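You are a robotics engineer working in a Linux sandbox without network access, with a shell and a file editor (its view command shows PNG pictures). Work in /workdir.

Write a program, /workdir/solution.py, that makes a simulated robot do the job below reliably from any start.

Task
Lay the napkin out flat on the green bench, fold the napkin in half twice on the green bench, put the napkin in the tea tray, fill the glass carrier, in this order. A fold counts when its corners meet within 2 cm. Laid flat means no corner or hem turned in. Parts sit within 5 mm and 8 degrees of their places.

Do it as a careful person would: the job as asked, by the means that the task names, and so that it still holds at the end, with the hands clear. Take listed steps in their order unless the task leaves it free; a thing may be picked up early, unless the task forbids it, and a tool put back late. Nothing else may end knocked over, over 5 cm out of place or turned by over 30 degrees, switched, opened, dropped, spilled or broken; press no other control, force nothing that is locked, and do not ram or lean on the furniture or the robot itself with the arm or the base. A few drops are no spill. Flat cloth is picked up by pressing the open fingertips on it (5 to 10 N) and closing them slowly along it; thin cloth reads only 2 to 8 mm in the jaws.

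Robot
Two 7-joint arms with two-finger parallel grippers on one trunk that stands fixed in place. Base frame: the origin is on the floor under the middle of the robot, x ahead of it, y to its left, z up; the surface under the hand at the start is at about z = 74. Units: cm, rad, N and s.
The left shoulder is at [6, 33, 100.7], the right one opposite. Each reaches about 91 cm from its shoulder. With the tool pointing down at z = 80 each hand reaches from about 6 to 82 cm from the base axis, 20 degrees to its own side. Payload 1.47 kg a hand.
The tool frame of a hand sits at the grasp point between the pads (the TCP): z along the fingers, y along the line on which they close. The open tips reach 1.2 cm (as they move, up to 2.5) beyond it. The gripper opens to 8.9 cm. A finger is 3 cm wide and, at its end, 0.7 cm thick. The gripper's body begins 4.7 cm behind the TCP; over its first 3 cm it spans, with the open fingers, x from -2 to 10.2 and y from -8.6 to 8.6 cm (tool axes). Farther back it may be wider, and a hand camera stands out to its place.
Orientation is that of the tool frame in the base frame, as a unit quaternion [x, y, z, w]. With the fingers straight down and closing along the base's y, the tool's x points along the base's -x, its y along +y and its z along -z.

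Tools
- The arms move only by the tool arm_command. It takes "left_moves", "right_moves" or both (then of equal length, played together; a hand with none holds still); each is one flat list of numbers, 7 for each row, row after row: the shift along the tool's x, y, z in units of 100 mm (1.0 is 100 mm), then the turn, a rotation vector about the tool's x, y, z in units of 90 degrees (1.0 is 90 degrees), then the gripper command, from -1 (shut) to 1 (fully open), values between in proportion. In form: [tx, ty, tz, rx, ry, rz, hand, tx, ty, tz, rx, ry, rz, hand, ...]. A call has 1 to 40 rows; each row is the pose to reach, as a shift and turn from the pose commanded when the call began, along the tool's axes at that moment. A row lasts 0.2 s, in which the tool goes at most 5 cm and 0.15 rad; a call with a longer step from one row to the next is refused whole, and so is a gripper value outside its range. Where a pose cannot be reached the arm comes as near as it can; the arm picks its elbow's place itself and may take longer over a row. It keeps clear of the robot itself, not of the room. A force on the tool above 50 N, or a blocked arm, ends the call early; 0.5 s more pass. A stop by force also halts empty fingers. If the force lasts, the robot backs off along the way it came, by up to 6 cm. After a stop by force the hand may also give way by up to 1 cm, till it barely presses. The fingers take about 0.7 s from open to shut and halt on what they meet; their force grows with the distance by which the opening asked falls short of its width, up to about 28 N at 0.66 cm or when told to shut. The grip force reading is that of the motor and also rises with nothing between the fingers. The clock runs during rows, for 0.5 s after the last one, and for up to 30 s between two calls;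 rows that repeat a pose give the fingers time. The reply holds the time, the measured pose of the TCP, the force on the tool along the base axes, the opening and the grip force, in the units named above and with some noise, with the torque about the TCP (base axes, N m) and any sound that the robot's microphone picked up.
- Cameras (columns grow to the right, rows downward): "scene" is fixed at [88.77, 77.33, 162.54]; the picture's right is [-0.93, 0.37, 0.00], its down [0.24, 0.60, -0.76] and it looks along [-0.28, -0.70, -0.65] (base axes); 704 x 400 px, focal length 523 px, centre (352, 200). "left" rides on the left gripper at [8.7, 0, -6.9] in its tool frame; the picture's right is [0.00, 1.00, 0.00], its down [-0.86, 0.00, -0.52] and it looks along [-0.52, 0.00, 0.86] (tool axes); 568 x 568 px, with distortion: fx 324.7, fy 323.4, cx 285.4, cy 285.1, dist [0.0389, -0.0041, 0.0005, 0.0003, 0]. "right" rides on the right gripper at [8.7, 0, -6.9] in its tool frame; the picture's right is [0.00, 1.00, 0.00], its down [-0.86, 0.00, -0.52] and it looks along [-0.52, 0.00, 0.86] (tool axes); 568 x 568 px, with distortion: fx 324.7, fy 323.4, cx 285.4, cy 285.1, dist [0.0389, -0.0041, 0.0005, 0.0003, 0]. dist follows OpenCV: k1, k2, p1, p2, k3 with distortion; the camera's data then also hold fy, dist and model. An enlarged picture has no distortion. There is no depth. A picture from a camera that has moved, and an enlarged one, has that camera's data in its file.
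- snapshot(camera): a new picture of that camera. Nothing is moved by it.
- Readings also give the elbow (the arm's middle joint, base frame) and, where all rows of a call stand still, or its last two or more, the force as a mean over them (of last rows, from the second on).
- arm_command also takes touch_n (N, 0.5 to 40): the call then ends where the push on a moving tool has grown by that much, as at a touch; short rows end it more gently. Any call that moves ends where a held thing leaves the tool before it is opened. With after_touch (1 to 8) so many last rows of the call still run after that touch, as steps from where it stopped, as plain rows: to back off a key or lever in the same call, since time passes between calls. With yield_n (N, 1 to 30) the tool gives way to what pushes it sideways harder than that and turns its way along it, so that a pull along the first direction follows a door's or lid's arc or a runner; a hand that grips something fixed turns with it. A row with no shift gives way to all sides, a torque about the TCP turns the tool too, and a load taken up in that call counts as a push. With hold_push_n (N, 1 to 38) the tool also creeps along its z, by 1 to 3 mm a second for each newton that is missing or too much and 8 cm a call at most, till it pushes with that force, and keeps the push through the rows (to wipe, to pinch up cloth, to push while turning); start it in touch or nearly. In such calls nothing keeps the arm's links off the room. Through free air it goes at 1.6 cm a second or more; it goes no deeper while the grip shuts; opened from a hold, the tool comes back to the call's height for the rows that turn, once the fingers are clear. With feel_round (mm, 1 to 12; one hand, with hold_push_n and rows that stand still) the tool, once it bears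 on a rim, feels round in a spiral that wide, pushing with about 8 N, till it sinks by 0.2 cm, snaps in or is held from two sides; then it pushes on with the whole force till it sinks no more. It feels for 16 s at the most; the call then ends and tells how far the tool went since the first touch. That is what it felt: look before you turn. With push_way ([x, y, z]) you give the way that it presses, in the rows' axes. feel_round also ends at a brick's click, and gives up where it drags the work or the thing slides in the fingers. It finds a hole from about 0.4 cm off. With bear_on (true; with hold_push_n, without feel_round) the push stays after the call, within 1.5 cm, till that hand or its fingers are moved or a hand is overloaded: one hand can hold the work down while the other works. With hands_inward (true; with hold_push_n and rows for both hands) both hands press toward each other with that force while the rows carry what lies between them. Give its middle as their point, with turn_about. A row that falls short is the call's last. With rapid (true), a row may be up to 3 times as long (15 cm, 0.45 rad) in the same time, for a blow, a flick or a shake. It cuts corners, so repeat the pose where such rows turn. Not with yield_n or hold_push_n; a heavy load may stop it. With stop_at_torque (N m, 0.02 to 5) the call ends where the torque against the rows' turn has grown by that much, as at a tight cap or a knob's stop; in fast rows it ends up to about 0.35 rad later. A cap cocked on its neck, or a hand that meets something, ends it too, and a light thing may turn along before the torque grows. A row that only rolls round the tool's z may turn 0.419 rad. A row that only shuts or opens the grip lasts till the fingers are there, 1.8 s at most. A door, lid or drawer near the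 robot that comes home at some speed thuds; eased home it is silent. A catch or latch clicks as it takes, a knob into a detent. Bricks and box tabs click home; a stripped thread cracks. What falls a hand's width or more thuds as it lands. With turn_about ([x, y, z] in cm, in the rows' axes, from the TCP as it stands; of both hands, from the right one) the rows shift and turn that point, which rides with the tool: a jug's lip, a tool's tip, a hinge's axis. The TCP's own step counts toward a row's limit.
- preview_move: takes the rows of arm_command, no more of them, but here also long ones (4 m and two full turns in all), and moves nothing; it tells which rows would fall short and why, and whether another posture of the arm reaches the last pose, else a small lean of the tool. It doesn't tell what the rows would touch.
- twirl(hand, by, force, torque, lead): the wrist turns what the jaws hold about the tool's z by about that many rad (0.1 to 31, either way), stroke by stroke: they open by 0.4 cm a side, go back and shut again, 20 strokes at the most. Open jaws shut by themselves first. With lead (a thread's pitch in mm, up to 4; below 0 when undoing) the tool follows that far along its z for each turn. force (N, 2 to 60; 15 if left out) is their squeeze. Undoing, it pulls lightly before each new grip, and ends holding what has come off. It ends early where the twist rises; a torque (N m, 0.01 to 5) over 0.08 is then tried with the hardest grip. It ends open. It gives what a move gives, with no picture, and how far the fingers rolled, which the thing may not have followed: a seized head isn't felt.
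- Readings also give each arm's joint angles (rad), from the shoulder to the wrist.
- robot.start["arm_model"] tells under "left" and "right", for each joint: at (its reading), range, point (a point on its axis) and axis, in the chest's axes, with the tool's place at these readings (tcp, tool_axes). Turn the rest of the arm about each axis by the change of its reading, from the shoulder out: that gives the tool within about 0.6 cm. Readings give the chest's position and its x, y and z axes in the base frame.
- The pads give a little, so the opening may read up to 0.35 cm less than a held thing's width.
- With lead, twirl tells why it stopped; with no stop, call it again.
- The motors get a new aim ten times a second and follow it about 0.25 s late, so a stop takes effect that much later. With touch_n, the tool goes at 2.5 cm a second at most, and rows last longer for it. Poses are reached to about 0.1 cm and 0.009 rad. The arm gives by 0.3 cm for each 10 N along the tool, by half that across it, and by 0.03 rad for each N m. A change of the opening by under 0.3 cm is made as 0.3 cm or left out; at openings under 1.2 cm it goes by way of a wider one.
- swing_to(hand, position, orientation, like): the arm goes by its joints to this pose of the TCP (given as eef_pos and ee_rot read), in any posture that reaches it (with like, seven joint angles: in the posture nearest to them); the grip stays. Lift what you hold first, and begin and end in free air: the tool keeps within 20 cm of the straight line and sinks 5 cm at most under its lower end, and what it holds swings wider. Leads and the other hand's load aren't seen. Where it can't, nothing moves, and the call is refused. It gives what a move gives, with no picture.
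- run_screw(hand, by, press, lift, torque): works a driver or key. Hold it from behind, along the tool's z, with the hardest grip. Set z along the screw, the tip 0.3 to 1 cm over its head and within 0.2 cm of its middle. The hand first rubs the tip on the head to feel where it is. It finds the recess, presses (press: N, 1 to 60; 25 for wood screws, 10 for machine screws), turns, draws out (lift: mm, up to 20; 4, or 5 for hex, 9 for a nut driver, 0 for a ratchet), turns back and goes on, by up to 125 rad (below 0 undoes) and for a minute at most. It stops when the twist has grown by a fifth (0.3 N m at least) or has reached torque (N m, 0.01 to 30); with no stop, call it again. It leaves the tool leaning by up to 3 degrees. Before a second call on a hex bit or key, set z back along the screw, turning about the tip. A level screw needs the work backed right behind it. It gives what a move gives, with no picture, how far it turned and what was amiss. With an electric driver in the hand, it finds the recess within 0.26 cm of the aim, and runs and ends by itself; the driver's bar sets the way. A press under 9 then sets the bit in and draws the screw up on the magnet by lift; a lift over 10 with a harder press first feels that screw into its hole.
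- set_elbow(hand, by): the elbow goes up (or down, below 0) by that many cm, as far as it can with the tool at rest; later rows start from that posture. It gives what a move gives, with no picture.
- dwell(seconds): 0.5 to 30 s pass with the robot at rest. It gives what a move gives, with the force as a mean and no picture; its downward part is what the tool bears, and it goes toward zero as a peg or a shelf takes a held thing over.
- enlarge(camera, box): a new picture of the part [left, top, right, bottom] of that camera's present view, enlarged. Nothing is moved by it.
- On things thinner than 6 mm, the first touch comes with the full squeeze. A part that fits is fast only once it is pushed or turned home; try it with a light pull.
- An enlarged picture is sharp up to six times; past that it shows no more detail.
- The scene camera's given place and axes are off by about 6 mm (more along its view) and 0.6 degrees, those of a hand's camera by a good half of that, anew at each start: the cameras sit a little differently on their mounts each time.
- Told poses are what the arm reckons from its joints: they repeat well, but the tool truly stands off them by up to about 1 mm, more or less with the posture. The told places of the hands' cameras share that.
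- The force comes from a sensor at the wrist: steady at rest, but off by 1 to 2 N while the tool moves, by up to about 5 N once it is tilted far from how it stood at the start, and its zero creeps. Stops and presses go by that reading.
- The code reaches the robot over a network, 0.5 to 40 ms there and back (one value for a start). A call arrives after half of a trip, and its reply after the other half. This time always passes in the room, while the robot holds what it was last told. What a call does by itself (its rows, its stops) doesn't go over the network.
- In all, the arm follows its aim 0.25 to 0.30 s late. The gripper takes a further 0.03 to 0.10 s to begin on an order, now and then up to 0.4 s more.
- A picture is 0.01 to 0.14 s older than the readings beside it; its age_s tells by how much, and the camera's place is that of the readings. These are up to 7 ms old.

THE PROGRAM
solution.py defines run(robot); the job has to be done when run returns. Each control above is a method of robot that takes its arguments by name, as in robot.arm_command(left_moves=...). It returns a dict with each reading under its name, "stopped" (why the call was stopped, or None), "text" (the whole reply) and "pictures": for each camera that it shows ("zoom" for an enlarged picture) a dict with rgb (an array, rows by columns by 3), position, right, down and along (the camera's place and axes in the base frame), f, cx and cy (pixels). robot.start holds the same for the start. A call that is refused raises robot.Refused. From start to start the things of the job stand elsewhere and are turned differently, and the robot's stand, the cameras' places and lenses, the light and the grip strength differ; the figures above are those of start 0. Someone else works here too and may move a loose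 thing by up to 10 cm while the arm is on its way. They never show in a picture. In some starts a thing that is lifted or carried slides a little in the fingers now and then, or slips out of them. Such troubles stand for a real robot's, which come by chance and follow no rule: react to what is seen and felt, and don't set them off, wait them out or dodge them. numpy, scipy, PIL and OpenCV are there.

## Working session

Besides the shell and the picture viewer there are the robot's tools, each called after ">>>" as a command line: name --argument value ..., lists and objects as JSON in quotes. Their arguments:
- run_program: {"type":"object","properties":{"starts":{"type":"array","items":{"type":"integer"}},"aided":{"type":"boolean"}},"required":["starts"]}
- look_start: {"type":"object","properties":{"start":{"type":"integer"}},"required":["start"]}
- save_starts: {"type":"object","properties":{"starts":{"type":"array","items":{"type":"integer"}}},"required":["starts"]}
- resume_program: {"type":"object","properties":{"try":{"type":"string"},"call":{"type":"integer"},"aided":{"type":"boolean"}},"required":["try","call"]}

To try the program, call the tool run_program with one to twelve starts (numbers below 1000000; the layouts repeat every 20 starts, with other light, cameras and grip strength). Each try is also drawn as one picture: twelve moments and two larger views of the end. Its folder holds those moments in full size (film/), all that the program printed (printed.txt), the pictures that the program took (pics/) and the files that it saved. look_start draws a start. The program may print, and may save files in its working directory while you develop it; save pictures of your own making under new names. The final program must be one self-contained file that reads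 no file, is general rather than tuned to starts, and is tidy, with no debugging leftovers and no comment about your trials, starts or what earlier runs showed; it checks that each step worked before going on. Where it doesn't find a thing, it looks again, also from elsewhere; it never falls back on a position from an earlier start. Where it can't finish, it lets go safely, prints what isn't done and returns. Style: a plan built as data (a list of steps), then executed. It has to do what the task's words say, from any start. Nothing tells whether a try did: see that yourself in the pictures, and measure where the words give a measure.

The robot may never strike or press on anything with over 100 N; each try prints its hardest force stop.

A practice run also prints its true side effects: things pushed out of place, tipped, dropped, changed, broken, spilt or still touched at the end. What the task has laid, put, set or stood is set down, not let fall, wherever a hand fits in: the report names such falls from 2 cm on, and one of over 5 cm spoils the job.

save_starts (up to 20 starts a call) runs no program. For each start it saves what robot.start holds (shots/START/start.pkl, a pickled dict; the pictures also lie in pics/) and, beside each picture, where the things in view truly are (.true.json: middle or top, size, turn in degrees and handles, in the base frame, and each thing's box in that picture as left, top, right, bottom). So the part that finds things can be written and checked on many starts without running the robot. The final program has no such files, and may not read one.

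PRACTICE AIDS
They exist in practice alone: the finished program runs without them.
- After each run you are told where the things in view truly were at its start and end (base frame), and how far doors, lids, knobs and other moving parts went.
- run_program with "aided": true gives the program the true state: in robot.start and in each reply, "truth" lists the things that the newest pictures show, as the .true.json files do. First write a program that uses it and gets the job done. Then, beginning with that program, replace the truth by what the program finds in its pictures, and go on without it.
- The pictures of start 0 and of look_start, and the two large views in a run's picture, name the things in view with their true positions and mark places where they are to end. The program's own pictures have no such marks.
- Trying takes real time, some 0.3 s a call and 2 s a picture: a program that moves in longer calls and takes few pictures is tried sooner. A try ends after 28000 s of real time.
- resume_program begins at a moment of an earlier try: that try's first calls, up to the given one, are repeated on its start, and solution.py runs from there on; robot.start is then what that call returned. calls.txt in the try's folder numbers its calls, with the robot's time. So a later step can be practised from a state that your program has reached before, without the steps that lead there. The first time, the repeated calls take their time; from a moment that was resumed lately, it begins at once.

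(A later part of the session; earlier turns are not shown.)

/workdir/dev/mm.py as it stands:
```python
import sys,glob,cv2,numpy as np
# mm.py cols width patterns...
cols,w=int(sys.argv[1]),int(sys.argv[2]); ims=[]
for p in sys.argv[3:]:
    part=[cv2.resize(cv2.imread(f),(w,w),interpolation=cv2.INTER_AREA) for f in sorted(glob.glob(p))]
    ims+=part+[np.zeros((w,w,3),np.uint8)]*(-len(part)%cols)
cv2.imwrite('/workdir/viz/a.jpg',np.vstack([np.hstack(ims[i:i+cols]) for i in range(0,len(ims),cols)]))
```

```bash
cd /workdir; cat runs/051*/log.txt runs/052*/log.txt | grep -v '^ \['; python3 dev/mm.py 5 300 'runs/051*/d*.jpg' 'runs/052*/d*.jpg'
```

```text
221 VARIANT 180 8.9 10 (1.5, -2.5) -9
226 gathered [2.55] [[48.0, -19.2, 74.1], [48.5, -20.8, 74.1], [49.3, -20.8, 74.1], [49.2, -20.0, 74.1]]
232 shut [0.81] [[48.8, -19.6, 74.1], [49.0, -21.1, 74.1], [49.7, -21.3, 74.2], [49.9, -20.5, 74.1]]
234 up call 5 [[49.3, -21.9, 76.9], [48.1, -21.7, 75.3], [49.7, -20.8, 78.6], [49.8, -21.4, 77.1]] 0.1 86.3 pairs [0.73 1.62 3.78]
234 up 0.51 [0.3 0.4 0.1] [[49.3 -21.9 76.9]
239 landed call 9 [[50.8, -46.6, 74.5], [50.0, -46.2, 74.5], [51.0, -47.8, 74.7], [51.0, -46.5, 74.5]] 0.17 79.3 pairs [0.22 0.89 1.9]
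239 landed 0.51 [0.5 0.4 1.4] [[50.8 -46.6 74.5]
242 ironed [0.1 -0.1 0.6] call 12 [[50.9, -46.6, 74.5], [50.0, -46.3, 74.5], [51.1, -47.8, 74.6], [51.0, -46.5, 74.6]] 0.25 77.7 pairs [0.17 0.95 1.86]
246 seen area 266 whole True call 16 truth [[50.9, -46.6, 74.5], [50.0, -46.3, 74.5], [51.1, -47.8, 74.6], [51.0, -46.5, 74.6]] 0.25 77.7
246 tray call 16 [[50.9, -46.6, 74.5], [50.0, -46.3, 74.5], [51.1, -47.8, 74.6], [51.0, -46.5, 74.6]] 0.25 77.7 pairs [0.17 0.95 1.86]
246 frame [42.22 -53.53] 264.72 [15.71 17.29] area 0.23 mid [[42.1, -53.3, 75.1]]
221 VARIANT 180 8.9 7 (2.5, -3.5) -9
226 gathered [2.16] [[48.9, -19.4, 74.1], [49.4, -21.3, 74.1], [50.1, -20.6, 74.1], [50.1, -20.3, 74.1]]
228 shut [1.08] [[49.5, -19.6, 74.1], [49.9, -21.6, 74.1], [50.4, -21.5, 74.2], [50.5, -21.1, 74.1]]
230 up call 5 [[50.6, -22.2, 74.2], [50.6, -23.0, 75.1], [50.0, -22.3, 76.0], [50.3, -22.4, 75.8]] 0.12 86.5 pairs [0.37 0.97 1.9]
230 up 1.05 [0.2 0.2 0.1] [[50.6 -22.2 74.2]
235 landed call 9 [[52.2, -45.5, 74.5], [52.2, -46.5, 74.5], [51.4, -47.3, 74.8], [51.6, -46.9, 74.7]] 0.2 79.0 pairs [0.46 0.75 1.99]
235 landed 0.57 [0. 0.9 3.2] [[52.2 -45.5 74.5]
239 ironed [0.2 0.2 0.9] call 12 [[52.2, -45.2, 74.5], [52.2, -46.2, 74.5], [51.6, -47.1, 74.8], [51.8, -46.7, 74.7]] 0.23 78.0 pairs [0.46 0.67 2.01]
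243 seen area 246 whole True call 16 truth [[52.2, -45.2, 74.5], [52.2, -46.2, 74.5], [51.6, -47.1, 74.8], [51.8, -46.7, 74.7]] 0.23 78.0
243 tray call 16 [[52.2, -45.2, 74.5], [52.2, -46.2, 74.5], [51.6, -47.1, 74.8], [51.8, -46.7, 74.7]] 0.23 78.0 pairs [0.46 0.67 2.01]
243 frame [42.76 -51.45] 264.90 [15.16 17.04] area 0.21 mid [[42.7, -51.9, 75.1]]
```

View /workdir/viz/a.jpg

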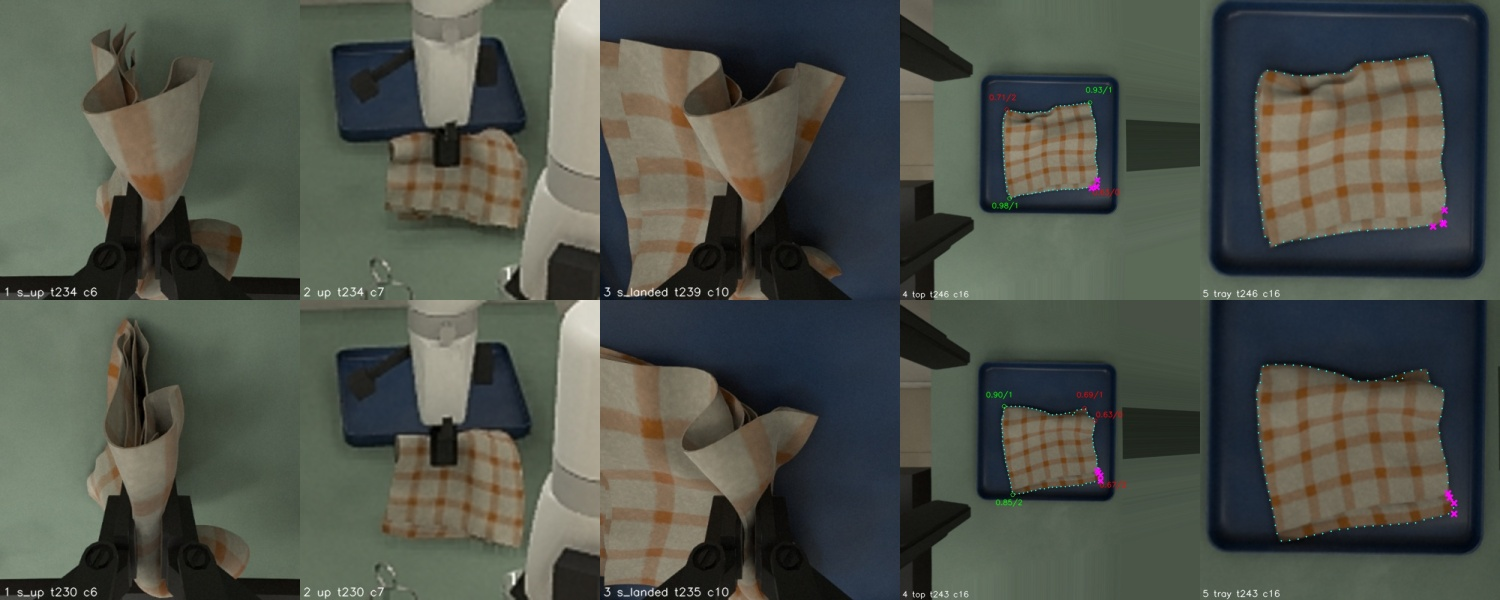

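```bash
cd /workdir; for r in 047 049 050 051 052; do grep -E '^(9|10|11|12|13) ' runs/${r}_start69/moves.txt | cut -c1-110; echo; done; cat dev/short.py; diff runs/027_start52/solution.py runs/028_start64/solution.py 2>/dev/null | head -80; ls runs | grep -E '^02[5-8]' | tr '\n' ' '
```

```text
9 232.6 real 76 r [ 43.2 -53.8  83.5 180.   -0.3  -0.2] w0.39 F[0.1, 0.2, 0.0] J[-13   4 -16 136   1  40 -30] 
10 234.5 real 92 r [ 43.2 -53.8  77.7 180.1   0.3   0.2] w0.39 F[-0.1, 0.2, 6.1] J[-14  12 -15 138   7  30 -35
12 235.2 real 99 r [ 43.3 -53.8  77.6 180.2   0.7   0. ] w0.39 F[-1.7, 1.1, 13.6] J[-14  13 -15 138   7  29 -3
13 237.4 real 115 r [ 43.1 -53.7  76.1 180.3   0.3   0.1] w8.88 F[0.1, 0.4, 0.8] J[-14  15 -14 138   8  27 -36

9 236.5 real 63 r [ 44.6 -55.1  77.8 180.    0.1  -0.3] w0.51 F[0.5, -0.1, 2.5] J[-15  15 -15 134   7  31 -35]
11 237.3 real 67 r [ 44.5 -55.2  77.7 180.    0.1  -0.3] w0.51 F[-0.6, 0.3, 3.3] J[-15  15 -15 134   7  31 -35
12 240.2 real 77 r [ 44.6 -50.8  76.  179.9  -0.1  -0.1] w8.88 F[-0.1, 0.2, 0.4] J[-11  15 -13 138   7  27 -30
13 241.3 real 80 r [ 44.6 -50.8  81.  179.9  -0.1  -0.1] w8.88 F[0.1, 0.1, 0.4] J[-10   7 -15 138   3  35 -27]

9 235.1 real 73 r [ 43.6 -54.2  77.8 180.   -0.3  -0.2] w0.81 F[0.2, 0.5, 1.2] J[-14  13 -15 137   6  31 -34] 
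11 235.8 real 78 r [ 43.6 -54.2  77.7 180.   -0.3  -0.2] w0.81 F[0.1, 0.6, 2.3] J[-14  14 -15 137   6  30 -34]
12 238.7 real 95 r [ 43.6 -58.7  75.8 180.1  -0.3   0.2] w8.88 F[0.4, 0.2, 4.2] J[-19  20 -14 131  10  30 -42]
13 239.9 real 98 r [ 43.4 -58.6  80.6 180.2  -0.5  -0. ] w8.88 F[0.0, 0.2, -0.1] J[-18  13 -17 131   6  37 -39

9 238.8 real 95 r [ 43.6 -52.7  77.8 180.1   0.2  -0.2] w0.51 F[0.5, 0.4, 1.4] J[-11  12 -16 138   7  30 -32] 
11 239.5 real 101 r [ 43.7 -52.7  77.7 180.1   0.2  -0.2] w0.51 F[0.0, 0.8, 2.8] J[-11  12 -16 138   7  30 -33
12 242.4 real 114 r [ 43.6 -57.2  76.  180.2   0.1  -0.1] w8.88 F[0.1, -0.1, 0.6] J[-16  18 -16 133  10  29 -4
13 243.6 real 117 r [ 43.6 -57.1  81.  180.2   0.1  -0.1] w8.88 F[0.3, 0.2, 0.7] J[-15  11 -18 133   6  36 -37

9 235.2 real 79 r [ 44.7 -53.7  77.8 180.2   0.1   0.1] w0.57 F[0.0, 0.9, 3.2] J[-12  14 -16 135   8  31 -34] 
11 236.4 real 91 r [ 44.8 -53.8  77.8 180.1   0.2   0.1] w0.45 F[-0.8, 0.5, 5.9] J[-12  14 -16 135   8  31 -34
12 239.3 real 110 r [ 44.6 -58.1  76.  180.1  -0.2   0.3] w8.88 F[0.2, 0.2, 0.9] J[-17  20 -15 130  11  31 -41
13 240.5 real 114 r [ 44.6 -58.1  81.  180.1  -0.1   0.3] w8.88 F[0.0, 0.2, -0.2] J[-16  13 -17 130   7  38 -3

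import sys,re
run=sys.argv[1]
for s in sys.argv[2].split(','):
    out=[]
    for l in open(f'/workdir/runs/{run}_start{s}/log.txt'):
        t=l.split()[0]; w=l.split()
        if ' seen area' in l: out.append('['+(l.split(']] ')[-1].split()[0] if ']]' in l else '?')+']')
        elif ' holds ' in l: out.append('h%.0f/%s/%s'%(float(w[2]),w[3].split('.')[0],w[4][0]))
        elif 'lifted' in l: out.append(l.split('lifted ')[1].strip().replace(' ','').replace('0.','.')[1:-1])
        elif 'taut' in l: out.append('t%.0f'%float(w[2]))
        elif ' kite ' in l: out.append('K')
        elif w[1] in('fold1','fold2','tray'): out.append(w[1].upper()+l.split('pairs')[1].strip())
        elif ' weave ' in l: out.append('W%.1f'%max(map(float,re.findall(r'\d+\.\d*',l.split('corners')[1]))))
        elif '!!' in l and 'changed by as much' not in l: out.append('!!('+l.split('!!')[1].strip()[:70]+')')
        elif 'DONE lay' in l or 'FAIL' in l or 'refused' in l or 'no route' in l: out.append('<'+l.strip()[:70]+'>')
    print(s+':',' '.join(out))
208,210d207
<     def pinch_place(self, side):
<         return self.xy + ALONG * unit(self.hems[side]) + INSIDE * unit(self.hems[side] + 90 - 180 * side)
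< 
270a268,269
>             if tip.match < 0.85 and missing < 1.6:
>                 tip = replace(tip, xy=point, cramped=(0, 0))
304,305c303,304
<     def is_flat(self):
<         """Whether the napkin lies spread out, with every corner and hem where its weave puts it."""
---
>     def stray(self):
>         """How far corners and hems lie from where the weave of a spread-out napkin puts them."""
308c307
<             return False
---
>             return np.inf
312c311
<         return stray.max() < EXP["stray"]
---
>         return stray.max()
598c597
<     """Whether the arm takes this pose, with the wrist bent and the last joint inside its range."""
---
>     """Whether the arm takes this pose: wrist bent, last joint inside its range, camera off the bench."""
603c602,603
<             and 22 < pose.yaw - bearing(hand, pose.xy) < 338)
---
>             and 22 < pose.yaw - bearing(hand, pose.xy) < 338
>             and pose.z + pose.axes[2] @ (10.9, 0, -6.3) > BENCH + 1.8)
652a653,662
> def leant_apart(poses):
>     """Poses with the wrists leant to their own sides, as far as is needed to keep the arms apart."""
>     for extra in range(0, 36, 4):
>         leant = {hand: leant_to_reach(hand, pose.but(lean_y=pose.lean_y - extra * SIDE[hand]))
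>                  for hand, pose in poses.items()}
>         if len(poses) < 2 or gap_between(leant) > 6:
>             break
>     return leant
> 
> 
794,795c804,806
<         high = {hand: leant_to_reach(hand, pose.but(z=CLEAR)) if pose.z < CLEAR else pose
<                 for hand, pose in poses.items()}
---
>         high = poses
>         if any(pose.z < CLEAR for pose in poses.values()):
>             high = leant_apart({hand: pose.but(z=max(pose.z, CLEAR)) for hand, pose in poses.items()})
799,800c810
<                 self.move({hand: leant_to_reach(hand, pose.but(z=CLEAR)) for hand, pose in low.items()},
<                           fast=True)
---
>                 self.move(leant_apart({hand: pose.but(z=CLEAR) for hand, pose in low.items()}), fast=True)
994c1004
< PINCH = 4.5                         # opening of the jaws for a pinch beside a corner
---
> PINCH = 3.2                         # opening of the jaws for a pinch at a corner: a wider pleat turns the hem in
996c1006,1007
< ALONG, INSIDE = 3.25, 1.6           # the middle of that pinch: along one hem, and in from it
---
> ALONG, INSIDE = 2.2, 1.6            # the middle of that pinch: along one hem, and in from it
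> LEANS = sorted(range(-42, 43, 7), key=abs)
1029c1040
<     def pressing(self, hand, xy, yaw, grip):
---
>     def pressing(self, hand, xy, yaw, grip, leans=LEANS, play=2.0):
1037c1048
<         for lean in (0, 7, -7, 14, -14, 21, -21, 28, -28, 35, -35, 42, -42):
---
>         for lean in leans:
1039c1050
<             ends = [pose.but(xy=pose.xy + side * grip / 2 * unit(yaw + 90)) for side in (1, -1)]
---
>             ends = [pose.but(xy=pose.xy + side * play * unit(yaw + 90)) for side in (1, -1)]
1047,1056c1058,1063
<         """The ways for a hand to pinch a tip."""
<         holds = []
<         kind, opening, inset, _ = EXP["pinch"] if tip.is_corner or tip.missing is not None else ("along", 4.5, 1.0, 0)
<         if kind == "diag":
<             places = [(tip.xy - (inset + opening / 2) * unit(tip.outward), tip.outward, np.mean(tip.cramped))]
025_start0 025_start10 025_start12 025_start14 025_start15 025_start17 025_start18 025_start19 025_start4 025_start6 025_start7 025_start9 026_start40 026_start41 026_start42 026_start43 026_start44 026_start45 026_start46 026_start47 026_start48 026_start49 026_start50 026_start51 027_start52 027_start53 027_start54 027_start55 027_start56 027_start57 027_start58 027_start59 027_start60 027_start61 027_start62 027_start63 028_start64 028_start66 028_start67 028_start68 028_start69 028_start71 028_start72 028_start74 028_start76 028_start77 028_start79 028_start80 
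```

```bash
cd /workdir; cat parts/p4_things.py
```

```text
# ---------------------------------------------------------------- tray, glasses and carrier in a picture
def edge_points(chart, mask, beside):
    """Points on the edge of a mask, only where it borders on the mask `beside`."""
    edge = mask & ~ndimage.binary_erosion(mask) | ~mask & ndimage.binary_dilation(mask)
    return chart.grid[edge & (chart.distance(beside) < 0.35) & (chart.distance(~chart.seen) > 0.5)]


def bare_bench(chart):
    return ((chart.blur(chart.pale, 0.1) < 0.05) & (chart.blur(chart.blue, 0.1) < 0.12)
            & (chart.light > -0.9) & chart.seen)


def fit_outline(distance, points, guesses):
    """The pose (x, y, turn) that puts most points on an outline, and which points these are."""
    guess = min(guesses, key=lambda pose: np.minimum(np.abs(distance(pose, points[::5])), 1).sum())
    for slack in (0.4, 0.08):
        guess = optimize.least_squares(distance, guess, args=(points,), loss="cauchy",
                                       f_scale=slack, x_scale=(1, 1, 8), max_nfev=30).x
    return np.array([*guess[:2], wrap(guess[2], 90)]), np.abs(distance(guess, points)) < 0.2


def find_tray(view, near, half=40.0):
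    """The tray's pose (x, y, turn), or None."""
    def blue_patch(chart):
        mask = (chart.blur(chart.blue - chart.red, 0.1) > 0.36) & chart.seen
        mask = ndimage.binary_opening(mask, iterations=2)
        return largest_patch(mask, mask)

    def distance(pose, points):
        foot, scale = chart.lifted(pose[:2], BENCH)
        rim = square_distance(points, pose[:2], pose[2], TRAY_HALF - TRAY_ROUND)
        base = square_distance(points, foot, pose[2], (TRAY_BASE - TRAY_ROUND) * scale)
        return np.minimum(rim, base) - TRAY_ROUND

    chart = Map(view, near, half, TRAY_RIM, cell=0.25)
    mask = blue_patch(chart)
    if mask.sum() * chart.cell ** 2 < 150:
        return None
    chart = Map(view, chart.grid[mask].mean(0), 24, TRAY_RIM)
    mask = blue_patch(chart)
    points = edge_points(chart, mask, bare_bench(chart))
    if len(points) < 900:
        return None
    centre, _, turn = cv2.minAreaRect(chart.grid[mask].astype(np.float32))
    pose, fitting = fit_outline(distance, points, [np.array([*centre, turn])])
    return pose if fitting.mean() > 0.6 else None


def find_glasses(view, near, half=25.0):
    """The places of the glasses that stand on the bench, the clearest first."""
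    chart = Map(view, near, half, GLASS_RIM)
    pale = chart.blur(chart.pale, 0.1)
    solid = ((chart.blur(pale, 0.15) > 0.082) | (chart.blur(chart.blue, 0.15) > 0.15)
             | (chart.light < -0.9) | ~chart.seen)
    clear = chart.distance(solid) > 0.35
    radius = norm(np.stack(np.mgrid[-34:35, -34:35], -1)) * chart.cell - GLASS_RADIUS
    inside, outside = ((np.abs(radius - side) < 0.2).astype(np.float32) for side in (-0.25, 0.25))
    response = cv2.filter2D(np.clip(pale, -0.03, 0.05), -1,
                            inside / inside.sum() - outside / outside.sum())
    peaks = (response == ndimage.maximum_filter(response, 21)) & (response > 0.005)
    shifts = np.stack(np.mgrid[-6:7, -6:7], -1).reshape(-1, 2)
    found = []
    for centre in chart.grid[peaks & (chart.blur(solid, 1.3) < 0.4)]:
        ways = unit(np.arange(0, 360, 5))
        ways = ways[chart.sample(clear, centre + (GLASS_RADIUS + 0.3) * ways) > 0.5]
        if len(ways) < 36:
            continue
        for step in (0.07, 0.015):      # the mouth is paler than the bench round it
            centres = centre + step * shifts
            inner, outer = (chart.sample(pale, centres[:, None] + (GLASS_RADIUS + side) * ways)
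                            for side in (-0.15, 0.15))
            contrast = np.tanh((inner - outer) / 0.03).mean(1)
            centre = centres[contrast.argmax()]
        if contrast.max() > 0.38:
            found.append((contrast.max(), centre))
        find_glasses.scores.append((contrast.max(), centre))  # DBG
    glasses = []
    for _, centre in sorted(found, key=lambda entry: -entry[0]):
        if all(norm(centre - other) > 1.8 * GLASS_RADIUS for other in glasses):
            glasses.append(centre)
    return glasses
find_glasses.scores = []  # DBG


def ring_places(carrier):
    return carrier[:2] + RING_OFFSET * unit(carrier[2] + np.array([45.0, 135.0, 225.0, 315.0]))


def find_carrier(view, near, half=25.0):
    """The carrier's pose (x, y, turn), or None."""
    def steel_in(chart, least):
        tint = chart.blur(chart.red - chart.blue, 0.15)
        return ((chart.blur(chart.pale, 0.05) > least) & (np.abs(tint) < 0.15)
                & (chart.light > -1.0) & chart.seen)

    def distance(pose, points):
        places = ring_places(pose)
        rings, scale = chart.lifted(places, RING_HEIGHT)
        to_rings = np.abs(norm(points[:, None] - rings) - RING_RADIUS * scale) - WIRE * scale
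        to_floors = norm(points[:, None] - places) - FLOOR_RADIUS
        return np.minimum(to_rings, to_floors).min(1)

    chart = Map(view, near, half, cell=0.2)
    steel = steel_in(chart, 0.08) & (chart.blur(chart.red, 0.5) < 0.175)
    lump = chart.blur(steel, 3.5) - chart.blur(~bare_bench(chart) & chart.seen, 9.0)
    if lump.max() < 0.2:
        return None
    centre = chart.grid[np.unravel_index(lump.argmax(), lump.shape)]
    chart = Map(view, centre, 15, BENCH + 0.2, cell=0.08)
    points = edge_points(chart, steel_in(chart, 0.06), bare_bench(chart))
    points = points[norm(points - centre) < 11.5]
    if len(points) < 400:
        return None
    guesses = [np.array([*(centre + shift), turn]) for turn in range(0, 90, 10)
               for shift in itertools.product(np.arange(-3, 3.1, 0.75), repeat=2)]
    pose, fitting = fit_outline(distance, points, guesses)
    mouths, scale = chart.lifted(ring_places(pose), GLASS_RIM)
    on_glass = norm(points[:, None] - mouths).min(1) < (GLASS_RADIUS + 0.4) * scale
    find_carrier.last = (chart, points, fitting.mean(), fitting[fitting | ~on_glass].mean())  # DBG
    return pose if fitting.mean() > 0.42 and fitting[fitting | ~on_glass].mean() > 0.7 else None


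def landmarks(view, near):
    """Points of the tray, the carrier and the glasses that a view shows."""
    points = [at_height(glass, GLASS_RIM) for glass in find_glasses(view, near, 35)]
    carrier, tray = find_carrier(view, near, 35), find_tray(view, near)
    if carrier is not None:
        points += list(at_height(ring_places(carrier), (BENCH + RING_HEIGHT) / 2))
    if tray is not None:
        points += list(at_height(square(tray[:2], tray[2], TRAY_HALF), TRAY_RIM))
    return np.reshape(points, (-1, 3))


def calibrate(sightings):
    """The errors of both hand cameras that make sightings (hand, view, landmarks) agree."""
    points = np.vstack([marks for _, _, marks in sightings])
    same = ((norm(points[:, None] - points) < 2.8) & (points[:, None, 2] == points[:, 2])).astype(float)
    same /= same.sum(1, keepdims=True)

    def disagreement(errors):
        mounts = dict(zip(HANDS, errors.reshape(2, 6)))
        places = []
        for hand, view, marks in sightings:
            true = View(view.picture, mounts[hand])
            rays = (marks - view.place) @ view.axes.T @ true.axes
            places.append(true.place + rays * (marks[:, 2:] - true.place[2]) / rays[:, 2:])
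        places = np.vstack(places)[:, :2]
        return np.r_[(places - same @ places).ravel() / 0.06, errors / 0.4]

    errors = optimize.least_squares(disagreement, np.zeros(12), loss="soft_l1", f_scale=1.5).x
    calibrate.rms = 0.06 * np.sqrt(np.mean(disagreement(errors)[:-12] ** 2))  # DBG
    return dict(zip(HANDS, errors.reshape(2, 6)))
```

```bash
cd /workdir; python3 dev/short.py 028 64,66,67,68,69,72,76,77,79,80 | cut -c1-1100; echo; python3 dev/short.py 027 52,53,54,55,56,57,58,59,60,61,62,63 | cut -c1-520
```

```text
Traceback (most recent call last):
  File "/workdir/dev/short.py", line 12, in <module>
    elif w[1] in('fold1','fold2','tray'): out.append(w[1].upper()+l.split('pairs')[1].strip())
                                                                  ~~~~~~~~~~~~~~~~^^^
IndexError: list index out of range
Traceback (most recent call last):
  File "/workdir/dev/short.py", line 12, in <module>
    elif w[1] in('fold1','fold2','tray'): out.append(w[1].upper()+l.split('pairs')[1].strip())
                                                                  ~~~~~~~~~~~~~~~~^^^
IndexError: list index out of range
```

```bash
cd /workdir; sed -i "s/elif w\[1\] in('fold1','fold2','tray'):/elif w[1] in('fold1','fold2','tray') and 'pairs' in l:/" dev/short.py; python3 dev/short.py 028 64,66,67,68,69,72,76,77,79,80 | sed 's/<[0-9]* DONE lay_flat>.*/FLAT/' | cut -c1-900; echo; python3 dev/short.py 027 52,53,54,55,56,57,58,59,60,61,62,63 | sed 's/<\([0-9]*\) DONE lay_flat>.*/FLAT \1/' | cut -c1-520
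```

```text
64: [0.17] h31/None/a .22 K [0.34] h25/180/a K [0.54] h21/180/a .32 t31 [0.73] h6/0/h [0.73] h1/0/h !!(stopped in row 2 (left hand): the held thing left the tool; the comman) .0,.14 [0.71] h7/0/h .22 t28 [0.88] [0.9] h4/0/h .14,.22 t28 [0.85] h4/180/h .14,.22 [0.83] [0.83] h2/0/h .29,.22 t27 [0.84] h3/0/h .29,.22 t27 [0.85] h4/180/h .22,.25 t28 [0.91] [0.93] h2/180/h .22,.22 t26 [0.95] [0.97] W1.3 h5/180/h .14,.22 t29 [0.96] [0.98] W0.7 FLAT
66: [0.17] h31/None/a .19 K [0.41] h29/180/a K [0.37] h23/0/a .15 t37 [0.49] h3/180/h .19 [0.48] h8/180/h .0,.19 [0.47] h9/180/h .3 t28 [0.8] h-0/180/h .72,.19 t29 [0.99] [0.99] W0.8 FLAT
67: <15 FAIL things were moved while they were looked at> [0.17] h30/None/a .22 K [0.46] h29/176/a K [0.44] h25/-4/a .25 t40 [0.38] h10/176/h .25 t28 [0.46] h12/176/h .22,.22 t29 [0.98] [0.99] W1.5 h3/-4/h .14,.22 t27 [0.99] [1.0] W1.1 h4/-4/h .14,.25 t26 [0.96] [0.99] W0.6 FLAT
68: [0.17] h30/None/a .2 K [0.36] h29/0/a K [0.44] h6/0/h .23 t26 [0.44] [0.44] h45/None/a .26 K [0.4] h30/0/a K [0.37] h31/0/a .2 t38 [0.47] h12/180/h [0.47] h7/180/h .17,.17 t31 [0.73] [0.73] h10/0/h .23,.17 t22 [0.86] h3/180/h .2,.0 [0.85] h4/180/h .17 t30 [0.85] h5/0/h .23,.2 t26 [0.98] [1.0] W1.0 FLAT
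69: [0.17] h31/None/a .21 K [0.42] h10/180/h .12 t30 K [0.47] h5/0/h .21 t27 [0.99] [1.0] W0.8 FLAT
72: [0.17] h30/None/a .21 K [0.47] h26/180/a K [0.47] h22/0/a .21 t42 [0.41] h7/180/h .17 t29 [0.3] h26/180/a .21,.23 t27 [0.81] h10/0/h [0.83] h3/180/h .88,.27 t28 [0.86] h4/0/h .17,.21 t29 [0.93] [0.92] h5/0/h .08,.21 t38 [0.42] h30/0/a .21,.21 t33 [0.45] h8/180/h .08 t35 [0.28] h31/180/a .21,.23 t25 [0.66] h23/2/a .21 t34 [0.45] h25/2/a .27 t31 [0.48] h7/2/h .27 t40 [0.37] h27/182/a .21,.71 t24 [0.7] h23/182/a .21 t25 [0.75] <484 FAIL the napkin did not come to lie flat>
76: [0.17] h31/None/a .16 K [0.67] h9/178/h .16 t29 [0.98] [0.99] W0.9 h1/-2/h .16,.21 t28 [0.96] [0.99] W1.5 h2/-2/h .16,.16 t30 [0.96] [0.99] W0.7 FLAT
77: [0.17] h30/None/a .21 K [0.38] h25/0/a K [0.43] h22/0/a .17 t41 [0.43] h7/180/h .21 t28 [0.96] [0.98] W0.7 FLAT
79: [0.17] h31/None/a .2 K [0.57] h26/180/a K [0.5] h24/180/a .32 t26 [0.85] h13/0/h [0.87] h3/180/h .24,.28 t27 [0.79] h5/0/h .08,.24 t38 [0.42] h44/None/a .2 K [0.37] h27/180/a K [0.41] h30/180/a .2 t36 [0.43] h25/0/a .16,.24 t25 [0.87] h4/0/h 1.04 !!(stopped in row 4 (right hand): the held thing left the tool; the comma) t32 !!(left hand out of reach, approached as far as the arm can: row 2 (row 2) K [0.2] h46/None/a .24 K [0.42] h30/180/a .76 t30 [0.56] h4/0/h .16,.2 t27 [0.96] [0.97] W0.6 FLAT
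80: [0.17] h30/None/a .21 K [0.46] h25/182/a K [0.54] h24/2/a .15 t42 [0.48] h23/2/a .51 t37 [0.48] h7/182/h !!(stopped in row 2 (left hand): the held thing left the tool; the comman) .0 [0.46] h7/182/h .21 t27 [0.94] [0.97] W1.7 h0/2/h .21,.15 !!(stopped in row 4 (right hand): the held thing left the tool; the comma) t30 K [0.43] h26/182/a K [0.5] h29/2/a .25 t41 [0.49] h8/182/h .29,.25 t22 [0.65] h8/2/h .15,.25 t27 [0.92] [0.94] W2.1 h2/2/h .21,.21 t27 [0.95] [0.98] W0.5 FLAT

52: [0.17] h31/None/a .24 K [0.57] h24/182/a K [0.39] h5/182/h .27 t27 [0.41] h12/182/h .24,.0 [0.4] h15/182/h [0.41] h14/182/h .2,.24 t29 [0.95] [0.98] h6/2/h .2,.24 t28 [0.96] [0.98] h3/2/h .24,.24 t29 [0.94] [0.98] h5/184/h .2,.0 [0.96] h9/184/h .15 t29 [0.98] [0.99] h6/184/h .2,.2 t27 [0.98] [1.0] h9/184/h .2,.0 [0.96] h14/184/h .24 t29 [0.97] [0.94] h15/184/h .2,.2 t33 [0.88] h9/4/h .0,.2 [0.85] h14/4/h .15 t27 [0.96] [0.97] h2/4/h .24,.2 t27 !!(stopped in row 13 (left hand): the held thing left the tool; the 
53: [0.17] h31/None/a .23 K [0.43] h11/180/h .2 t30 [0.9] [0.99] h25/0/a .23,.2 t42 [0.49] h8/180/h .2 t29 [0.96] [0.99] h1/0/h .0,.16 [0.93] h7/0/h .0 [0.94] h10/0/h .0 [0.93] h11/0/h .16 t29 [0.96] [0.95] h6/180/h .0,.2 [0.94] h11/180/h .2 t29 [0.95] [0.99] h3/0/h .29,.2 t27 [0.98] [0.99] h6/0/h .92,.23 t28 [0.96] [0.99] h5/180/h .23,.23 t30 [0.97] [0.99] h9/0/h .23,.16 t28 [0.96] [0.99] h10/0/h .4,.0
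54: <16 FAIL things were moved while they were looked at> [0.17] h30/None/a .2 K !!(left hand out of reach, approached as far as the arm can: row 1 (row 1) [0.46] h9/174/h .0 [0.45] h13/174/h .15 t30 !!(stopped in row 2 (left hand): the held thing left the tool; the comman) [0.92] [0.99] h9/174/h .15,.2 t28 [0.96] [0.96] [0.95] h7/-6/h .2,.15 t28 [0.97] [0.97] h7/-6/h .2,.2 t26 [0.97] h9/-6/h .15,.0 [0.94] h14/-6/h .2 t28 [0.95] [0.95] [0.98] h12/-6/h .2,.07 [0.79] h6/174/h .25 t28 [0.96] [0.97] h10/-6/h .2,.2 t29 
55: [0.17] h31/None/a .21 K [0.68] h6/178/h .0 [0.67] h9/178/h .21 t30 [0.99] h5/-2/h .21,.16 t27 [0.96] [0.98] h3/0/h .16,.21 t27 [0.97] h4/0/h .23,.21 t29 [0.96] h4/0/h .23,.23 t29 [0.94] [0.97] h8/0/h .0,.21 [0.95] h8/0/h .21 t28 [0.99] h15/0/h .0,.21 [0.96] h20/0/h .16 t27 [0.94] [0.95] h11/180/h .23,.21 t30 [0.94] [0.97] h5/0/h .16,.21 t30 [0.9] [0.95] h11/180/h .21,.12 t27 K [0.53] h31/180/a K [0.6] h31/180/a .23 t39 [0.49] h28/0/a .21,.21 t25
56: [0.17] h31/None/a .15 K [0.69] h7/178/h .15 t30 [0.97] [1.0] h11/178/h .05,.15 [0.97] h13/178/h .0 [0.97] h13/-2/h [0.98] [1.0] h10/-2/h .2,.15 t28 [0.93] [1.0] h11/-2/h .2,.12 t28 [1.0] h13/-2/h .2,.0 [0.95] h12/178/h [1.0] [1.0] h15/-2/h .15,.25 t27 [0.95] [0.98] h26/178/a .2,1.12 t42 [0.44] h23/178/a .35 t38 [0.45] h22/178/a .85 t37 [0.41] h22/178/a .15 t39 [0.39] h6/-2/h [0.4] h12/-2/h .2,.25 t31 [0.92] [0.95] h5/178/h .2,.0 [0.93] h6/178/h .2 t27 [0.96] [0.97] h9/178/h .2,.0
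57: [0.17] h31/None/a .21 K [0.58] h6/180/h .21 t28 [0.97] h4/0/h .21,.0 [0.94] h8/0/h .21 t30 [0.94] h12/0/h .23,.21 t29 [0.96] [0.96] h5/180/h .23,.23 t29 [0.96] [0.96] h5/180/h .23,.23 t29 [0.95] [0.95] h13/180/h .21,.0 [0.92] h14/0/h .23 [0.94] [0.94] h10/180/h .17,.21 t30 [0.95] [0.98] h12/180/h .17,.23 t28 [0.96] [0.99] h10/0/h .0,.0 [0.97] h12/180/h .21,.23 t30 [0.95] [0.95] h9/0/h .21,.23 t29 [0.95] [0.95] [0.97] h6/0/h .23,.21 t29
58: [0.17] h31/None/a .19 K [0.53] h24/2/a K [0.34] h8/182/h .15 t29 [0.99] [1.0] h8/182/h .25,.19 t30 [0.94] [0.99] h1/2/h .15,.19 t29 [0.94] h6/2/h .19,.15 t29 [0.91] h6/182/h .19,.25 t30 [0.97] [0.99] h1/2/h .25,.28 t29 [0.96] [0.96] h4/182/h .19,.19 t28 [0.95] [0.98] h7/2/h .19,.25 t31 [0.96] [0.98] h5/182/h .15,.15 t28 [0.96] [0.97] h7/2/h .19,.09 t28 [0.91] [0.91] h6/182/h .0,.19 [0.88] h12/182/h .15 t27 [0.94] [0.97] h10/182/h .31,.25 t28
59: [0.17] h31/None/a .2 K [0.53] h25/180/a K [0.36] h28/180/a .36 t25 [0.34] h9/180/h .2 t32 [0.71] h8/180/h .2,.2 t25 [0.72] h6/0/h .24,.2 t27 [0.95] h7/0/h .16,.2 t29 [0.97] h6/180/h .2,.16 t29 [0.97] [0.99] h3/0/h .16,.2 t27 [0.97] h2/180/h .24,.24 t29 [0.96] [0.98] h5/0/h .16,.2 t30 [0.96] [0.97] h8/0/h .2,.2 t29 [0.95] h13/180/h !!(left hand out of reach, approached as far as the arm can: row 9 (row 9) !!(left hand out of reach, approached as far as the arm can: row 1 (row 1) [0.95] h4/180/h .2,.0 [0.93] h8/1
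60: <16 FAIL things were moved while they were looked at> [0.17] h31/None/a .21 K [0.72] h6/180/h .21 t29 [0.99] h4/0/h .21,.17 t29 [0.98] h3/0/h .17,.23 t26 [0.96] h5/180/h .0,.21 [0.95] h8/180/h .21 t30 [0.99] h4/0/h .23,.21 t30 [0.97] [0.99] h4/180/h .21,.21 t30 [0.97] h6/180/h .0,.17 [0.95] h11/180/h .17 t29 [0.89] [0.97] h5/180/h .21,.21 t28 [0.97] [0.99] h2/0/h .17,.21 t30 [0.97] [0.99] h4/180/h .17,.21 t29 [0.92] [0.96] h4/0/h .21,.17 t28 [0.99] h4/180/h .17,.23 t31 !!(stopped in row 9 (left hand): the held 
61: [0.17] h30/None/a .2 K [0.51] h7/186/h .16 t30 [0.94] [0.96] h5/186/h .16,.24 t30 [0.88] h12/6/h .16,.2 t26 [0.96] h3/186/h .16,.12 !!(stopped in row 4 (right hand): the held thing left the tool; the comma) K [0.36] h28/186/a K [0.36] h29/186/a .2 t28 [0.6] h9/6/h .24 t30 [0.92] [1.0] h2/6/h .2,.2 t27 [0.99] h5/186/h .2,.0 [0.96] h9/186/h .16 t29 [0.99] [0.99] h4/186/h .2,.2 t29 [0.98] [0.99] h4/6/h .2,.24 t29 [0.89] [0.92] h6/6/h .16,.2 t31 [0.96] [0.98] h5/186/h .2,.0 [0.96] h8/186/h .16 t27 [0.98] h4/186/h .
62: [0.17] h31/None/a .17 K [0.55] h24/186/a K [0.4] h26/186/a .37 t26 [0.36] h24/6/a .2 t42 [0.45] h6/186/h !!(left hand out of reach, approached as far as the arm can: row 6 (row 6) !!(left hand out of reach, approached as far as the arm can: row 1 (row 1) [0.45] h11/6/h .27 t28 [0.33] h45/None/a .31 K [0.29] h30/186/a K [0.39] h30/186/a .24 t27 [0.48] h26/6/a .2,.24 t26 [0.95] h7/186/h .2 t31 [0.99] [1.0] h4/6/h .17,.17 t30 [0.98] [1.0] h7/186/h .2,.24 t29 [0.99] [0.99] h5/6/h .2,.03 [0.95] h6/186/h .17 t29 [0.9
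63: [0.17] h31/None/a .23 K [0.45] h12/180/h .0 [0.44] h14/180/h .23 t28 [0.99] h4/0/h .21,.23 t30 [0.97] [0.99] h5/180/h .16,.21 t30 [0.99] [0.99] h7/0/h .21,.13 t29 [0.98] [0.98] h3/0/h .23,.16 t28 [0.97] [0.98] h7/0/h .21,.0 [0.95] h12/0/h .21 t27 [0.99] [1.0] h7/0/h .21,.21 t29 [0.96] [0.99] h10/180/h .21,.21 t29 [0.99] [0.99] h7/0/h .21,.21 t29 [0.92] [0.92] h4/0/h .21,.21 t29 [0.94] [0.97] h7/0/h .29,.21 t30
```

```bash
cd /workdir; python3 - <<'E'
import glob,cv2,numpy as np
rows=[]
for s,a,n in ((64,3,9),(67,2,3),(68,1,3),(72,3,9)):
    fs=sorted(glob.glob(f'runs/028_start{s}/d*_top.jpg'))[a:a+n]
    rows+=[cv2.resize(cv2.imread(f),(320,320),interpolation=cv2.INTER_AREA) for f in fs]
cv2.imwrite('viz/a.jpg',np.vstack([np.hstack(rows[i:i+6]) for i in range(0,24,6)]))
E
grep -E 'holds|laid|hung' runs/028_start64/log.txt | sed -n '3,22p' | cut -c1-260
```

```text
86 holds 20.54 180.0 any {left: ([51.27, -9.89], 0.93, (0, 1), [149., -0., 0.], 59), right: ([34.14, -39.83], 0.93, (0, 1), [144., -0., 0.], 234)} {left: 178.79, right: 174.03}
101 hung call 50 truth [[52.5, -10.0, 104.7], [51.0, -41.1, 108.0], [50.6, -29.5, 82.2], [46.4, -7.6, 92.7]] 0.16 111.0
106 laid [[33.7, -14.1], [33.5, -42.6]] call 51 truth [[41.7, -14.5, 74.1], [35.5, -44.0, 74.7], [60.7, -38.1, 74.1], [43.1, -14.4, 74.1]] 0.7 76.3
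114 holds 6.47 0.0 hem {left: ([46.15, -7.1], 0.91, (1, 0), [218., -0., -0.], 128), right: ([60.57, -37.88], 0.94, (0, 0), [189., -0., -0.], 279)} {left: 179.99, right: 179.99}
127 holds 1.41 0.0 hem {left: ([46.3, -7.44], 0.92, (1, 0), [219., -0., -0.], 129), right: ([60.71, -38.22], 0.94, (0, 0), [190., -0., -0.], 280)} {left: 180.0, right: 180.0}
139 holds 6.76 0.0 hem {left: ([47.02, -8.52], 0.88, (1, 0), [222., -0., -0.], 132), right: ([60.88, -37.95], 0.94, (0, 0), [190., -0., -0.], 280)} {left: 179.99, right: 179.99}
155 hung call 83 truth [[53.4, -6.4, 86.5], [48.8, -30.4, 77.3], [51.2, -39.1, 107.3], [45.8, -12.5, 103.3]] 0.17 108.6
159 laid [[64.1, -11.4], [63.8, -38.1]] call 84 truth [[41.3, -1.7, 74.1], [34.3, -34.4, 74.1], [66.3, -38.2, 74.6], [61.4, -11.1, 74.1]] 0.83 76.2
195 holds 4.15 0.0 hem {left: ([67., -9.69], 0.94, (1, 0), [189., 21., 3.], 99), right: ([62.66, -41.96], 0.79, (0, 0), [159., -0., 0.], 249)} {left: 180.0, right: 180.00}
210 hung call 114 truth [[48.1, -4.3, 86.3], [45.9, -35.2, 80.3], [50.9, -39.6, 106.7], [47.7, -11.6, 99.1]] 0.17 108.8
213 laid [[64., -11.4], [63.9, -38.]] call 115 truth [[41.9, -2.3, 74.1], [34.0, -34.7, 74.1], [66.2, -38.2, 74.1], [58.2, -11.1, 74.9]] 0.79 76.3
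224 holds 3.91 180.0 hem {left: ([34.73, -35.7], 0.94, (0, 1), [82., -2., -14.], 172), right: ([67.14, -41.42], 0.95, (0, 0), [263., -0., -0.], 353)} {left: -5.68e-14, right: 180.00}
244 holds 2.04 0.0 hem {left: ([64.55, -8.71], 0.93, (1, 0), [182., 14., 0.], 92), right: ([66.72, -41.27], 0.94, (0, 0), [173., -0., 0.], 263)} {left: 179.99, right: 180.00}
259 hung call 146 truth [[50.1, -2.6, 87.5], [46.6, -34.3, 80.3], [51.1, -39.3, 106.9], [49.3, -10.9, 99.7]] 0.16 108.8
264 laid [[64., -12.1], [63.8, -37.6]] call 147 truth [[42.6, -1.4, 74.1], [34.5, -34.1, 74.1], [66.1, -38.1, 74.0], [59.6, -10.2, 74.1]] 0.79 76.1
275 holds 3.48 0.0 hem {left: ([67.82, -11.18], 0.92, (1, 0), [170., 21., -4.], 80), right: ([65.79, -43.46], 0.9, (0, 0), [185., -0., -0.], 275)} {left: 180.00, right: 180.00}
290 hung call 163 truth [[45.9, -0.7, 89.2], [47.3, -30.4, 77.8], [50.3, -38.9, 106.4], [45.3, -10.6, 106.5]] 0.15 108.9
293 laid [[63.9, -12.2], [63.8, -37.5]] call 164 truth [[41.7, -1.9, 74.1], [34.6, -35.2, 74.1], [65.6, -38.1, 74.0], [60.9, -10.5, 74.0]] 0.8 76.2
304 holds 3.52 180.0 hem {left: ([34.89, -36.84], 0.91, (0, 1), [84., -2., -21.], 174), right: ([67.84, -41.4], 0.95, (0, 0), [271., 0., -0.], 1)} {left: -2.84e-14, right: 180.0}
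320 hung call 180 truth [[51.5, -7.8, 79.7], [49.0, -10.4, 105.4], [46.6, -39.6, 106.4], [49.8, -37.4, 80.0]] 0.18 109.2
```

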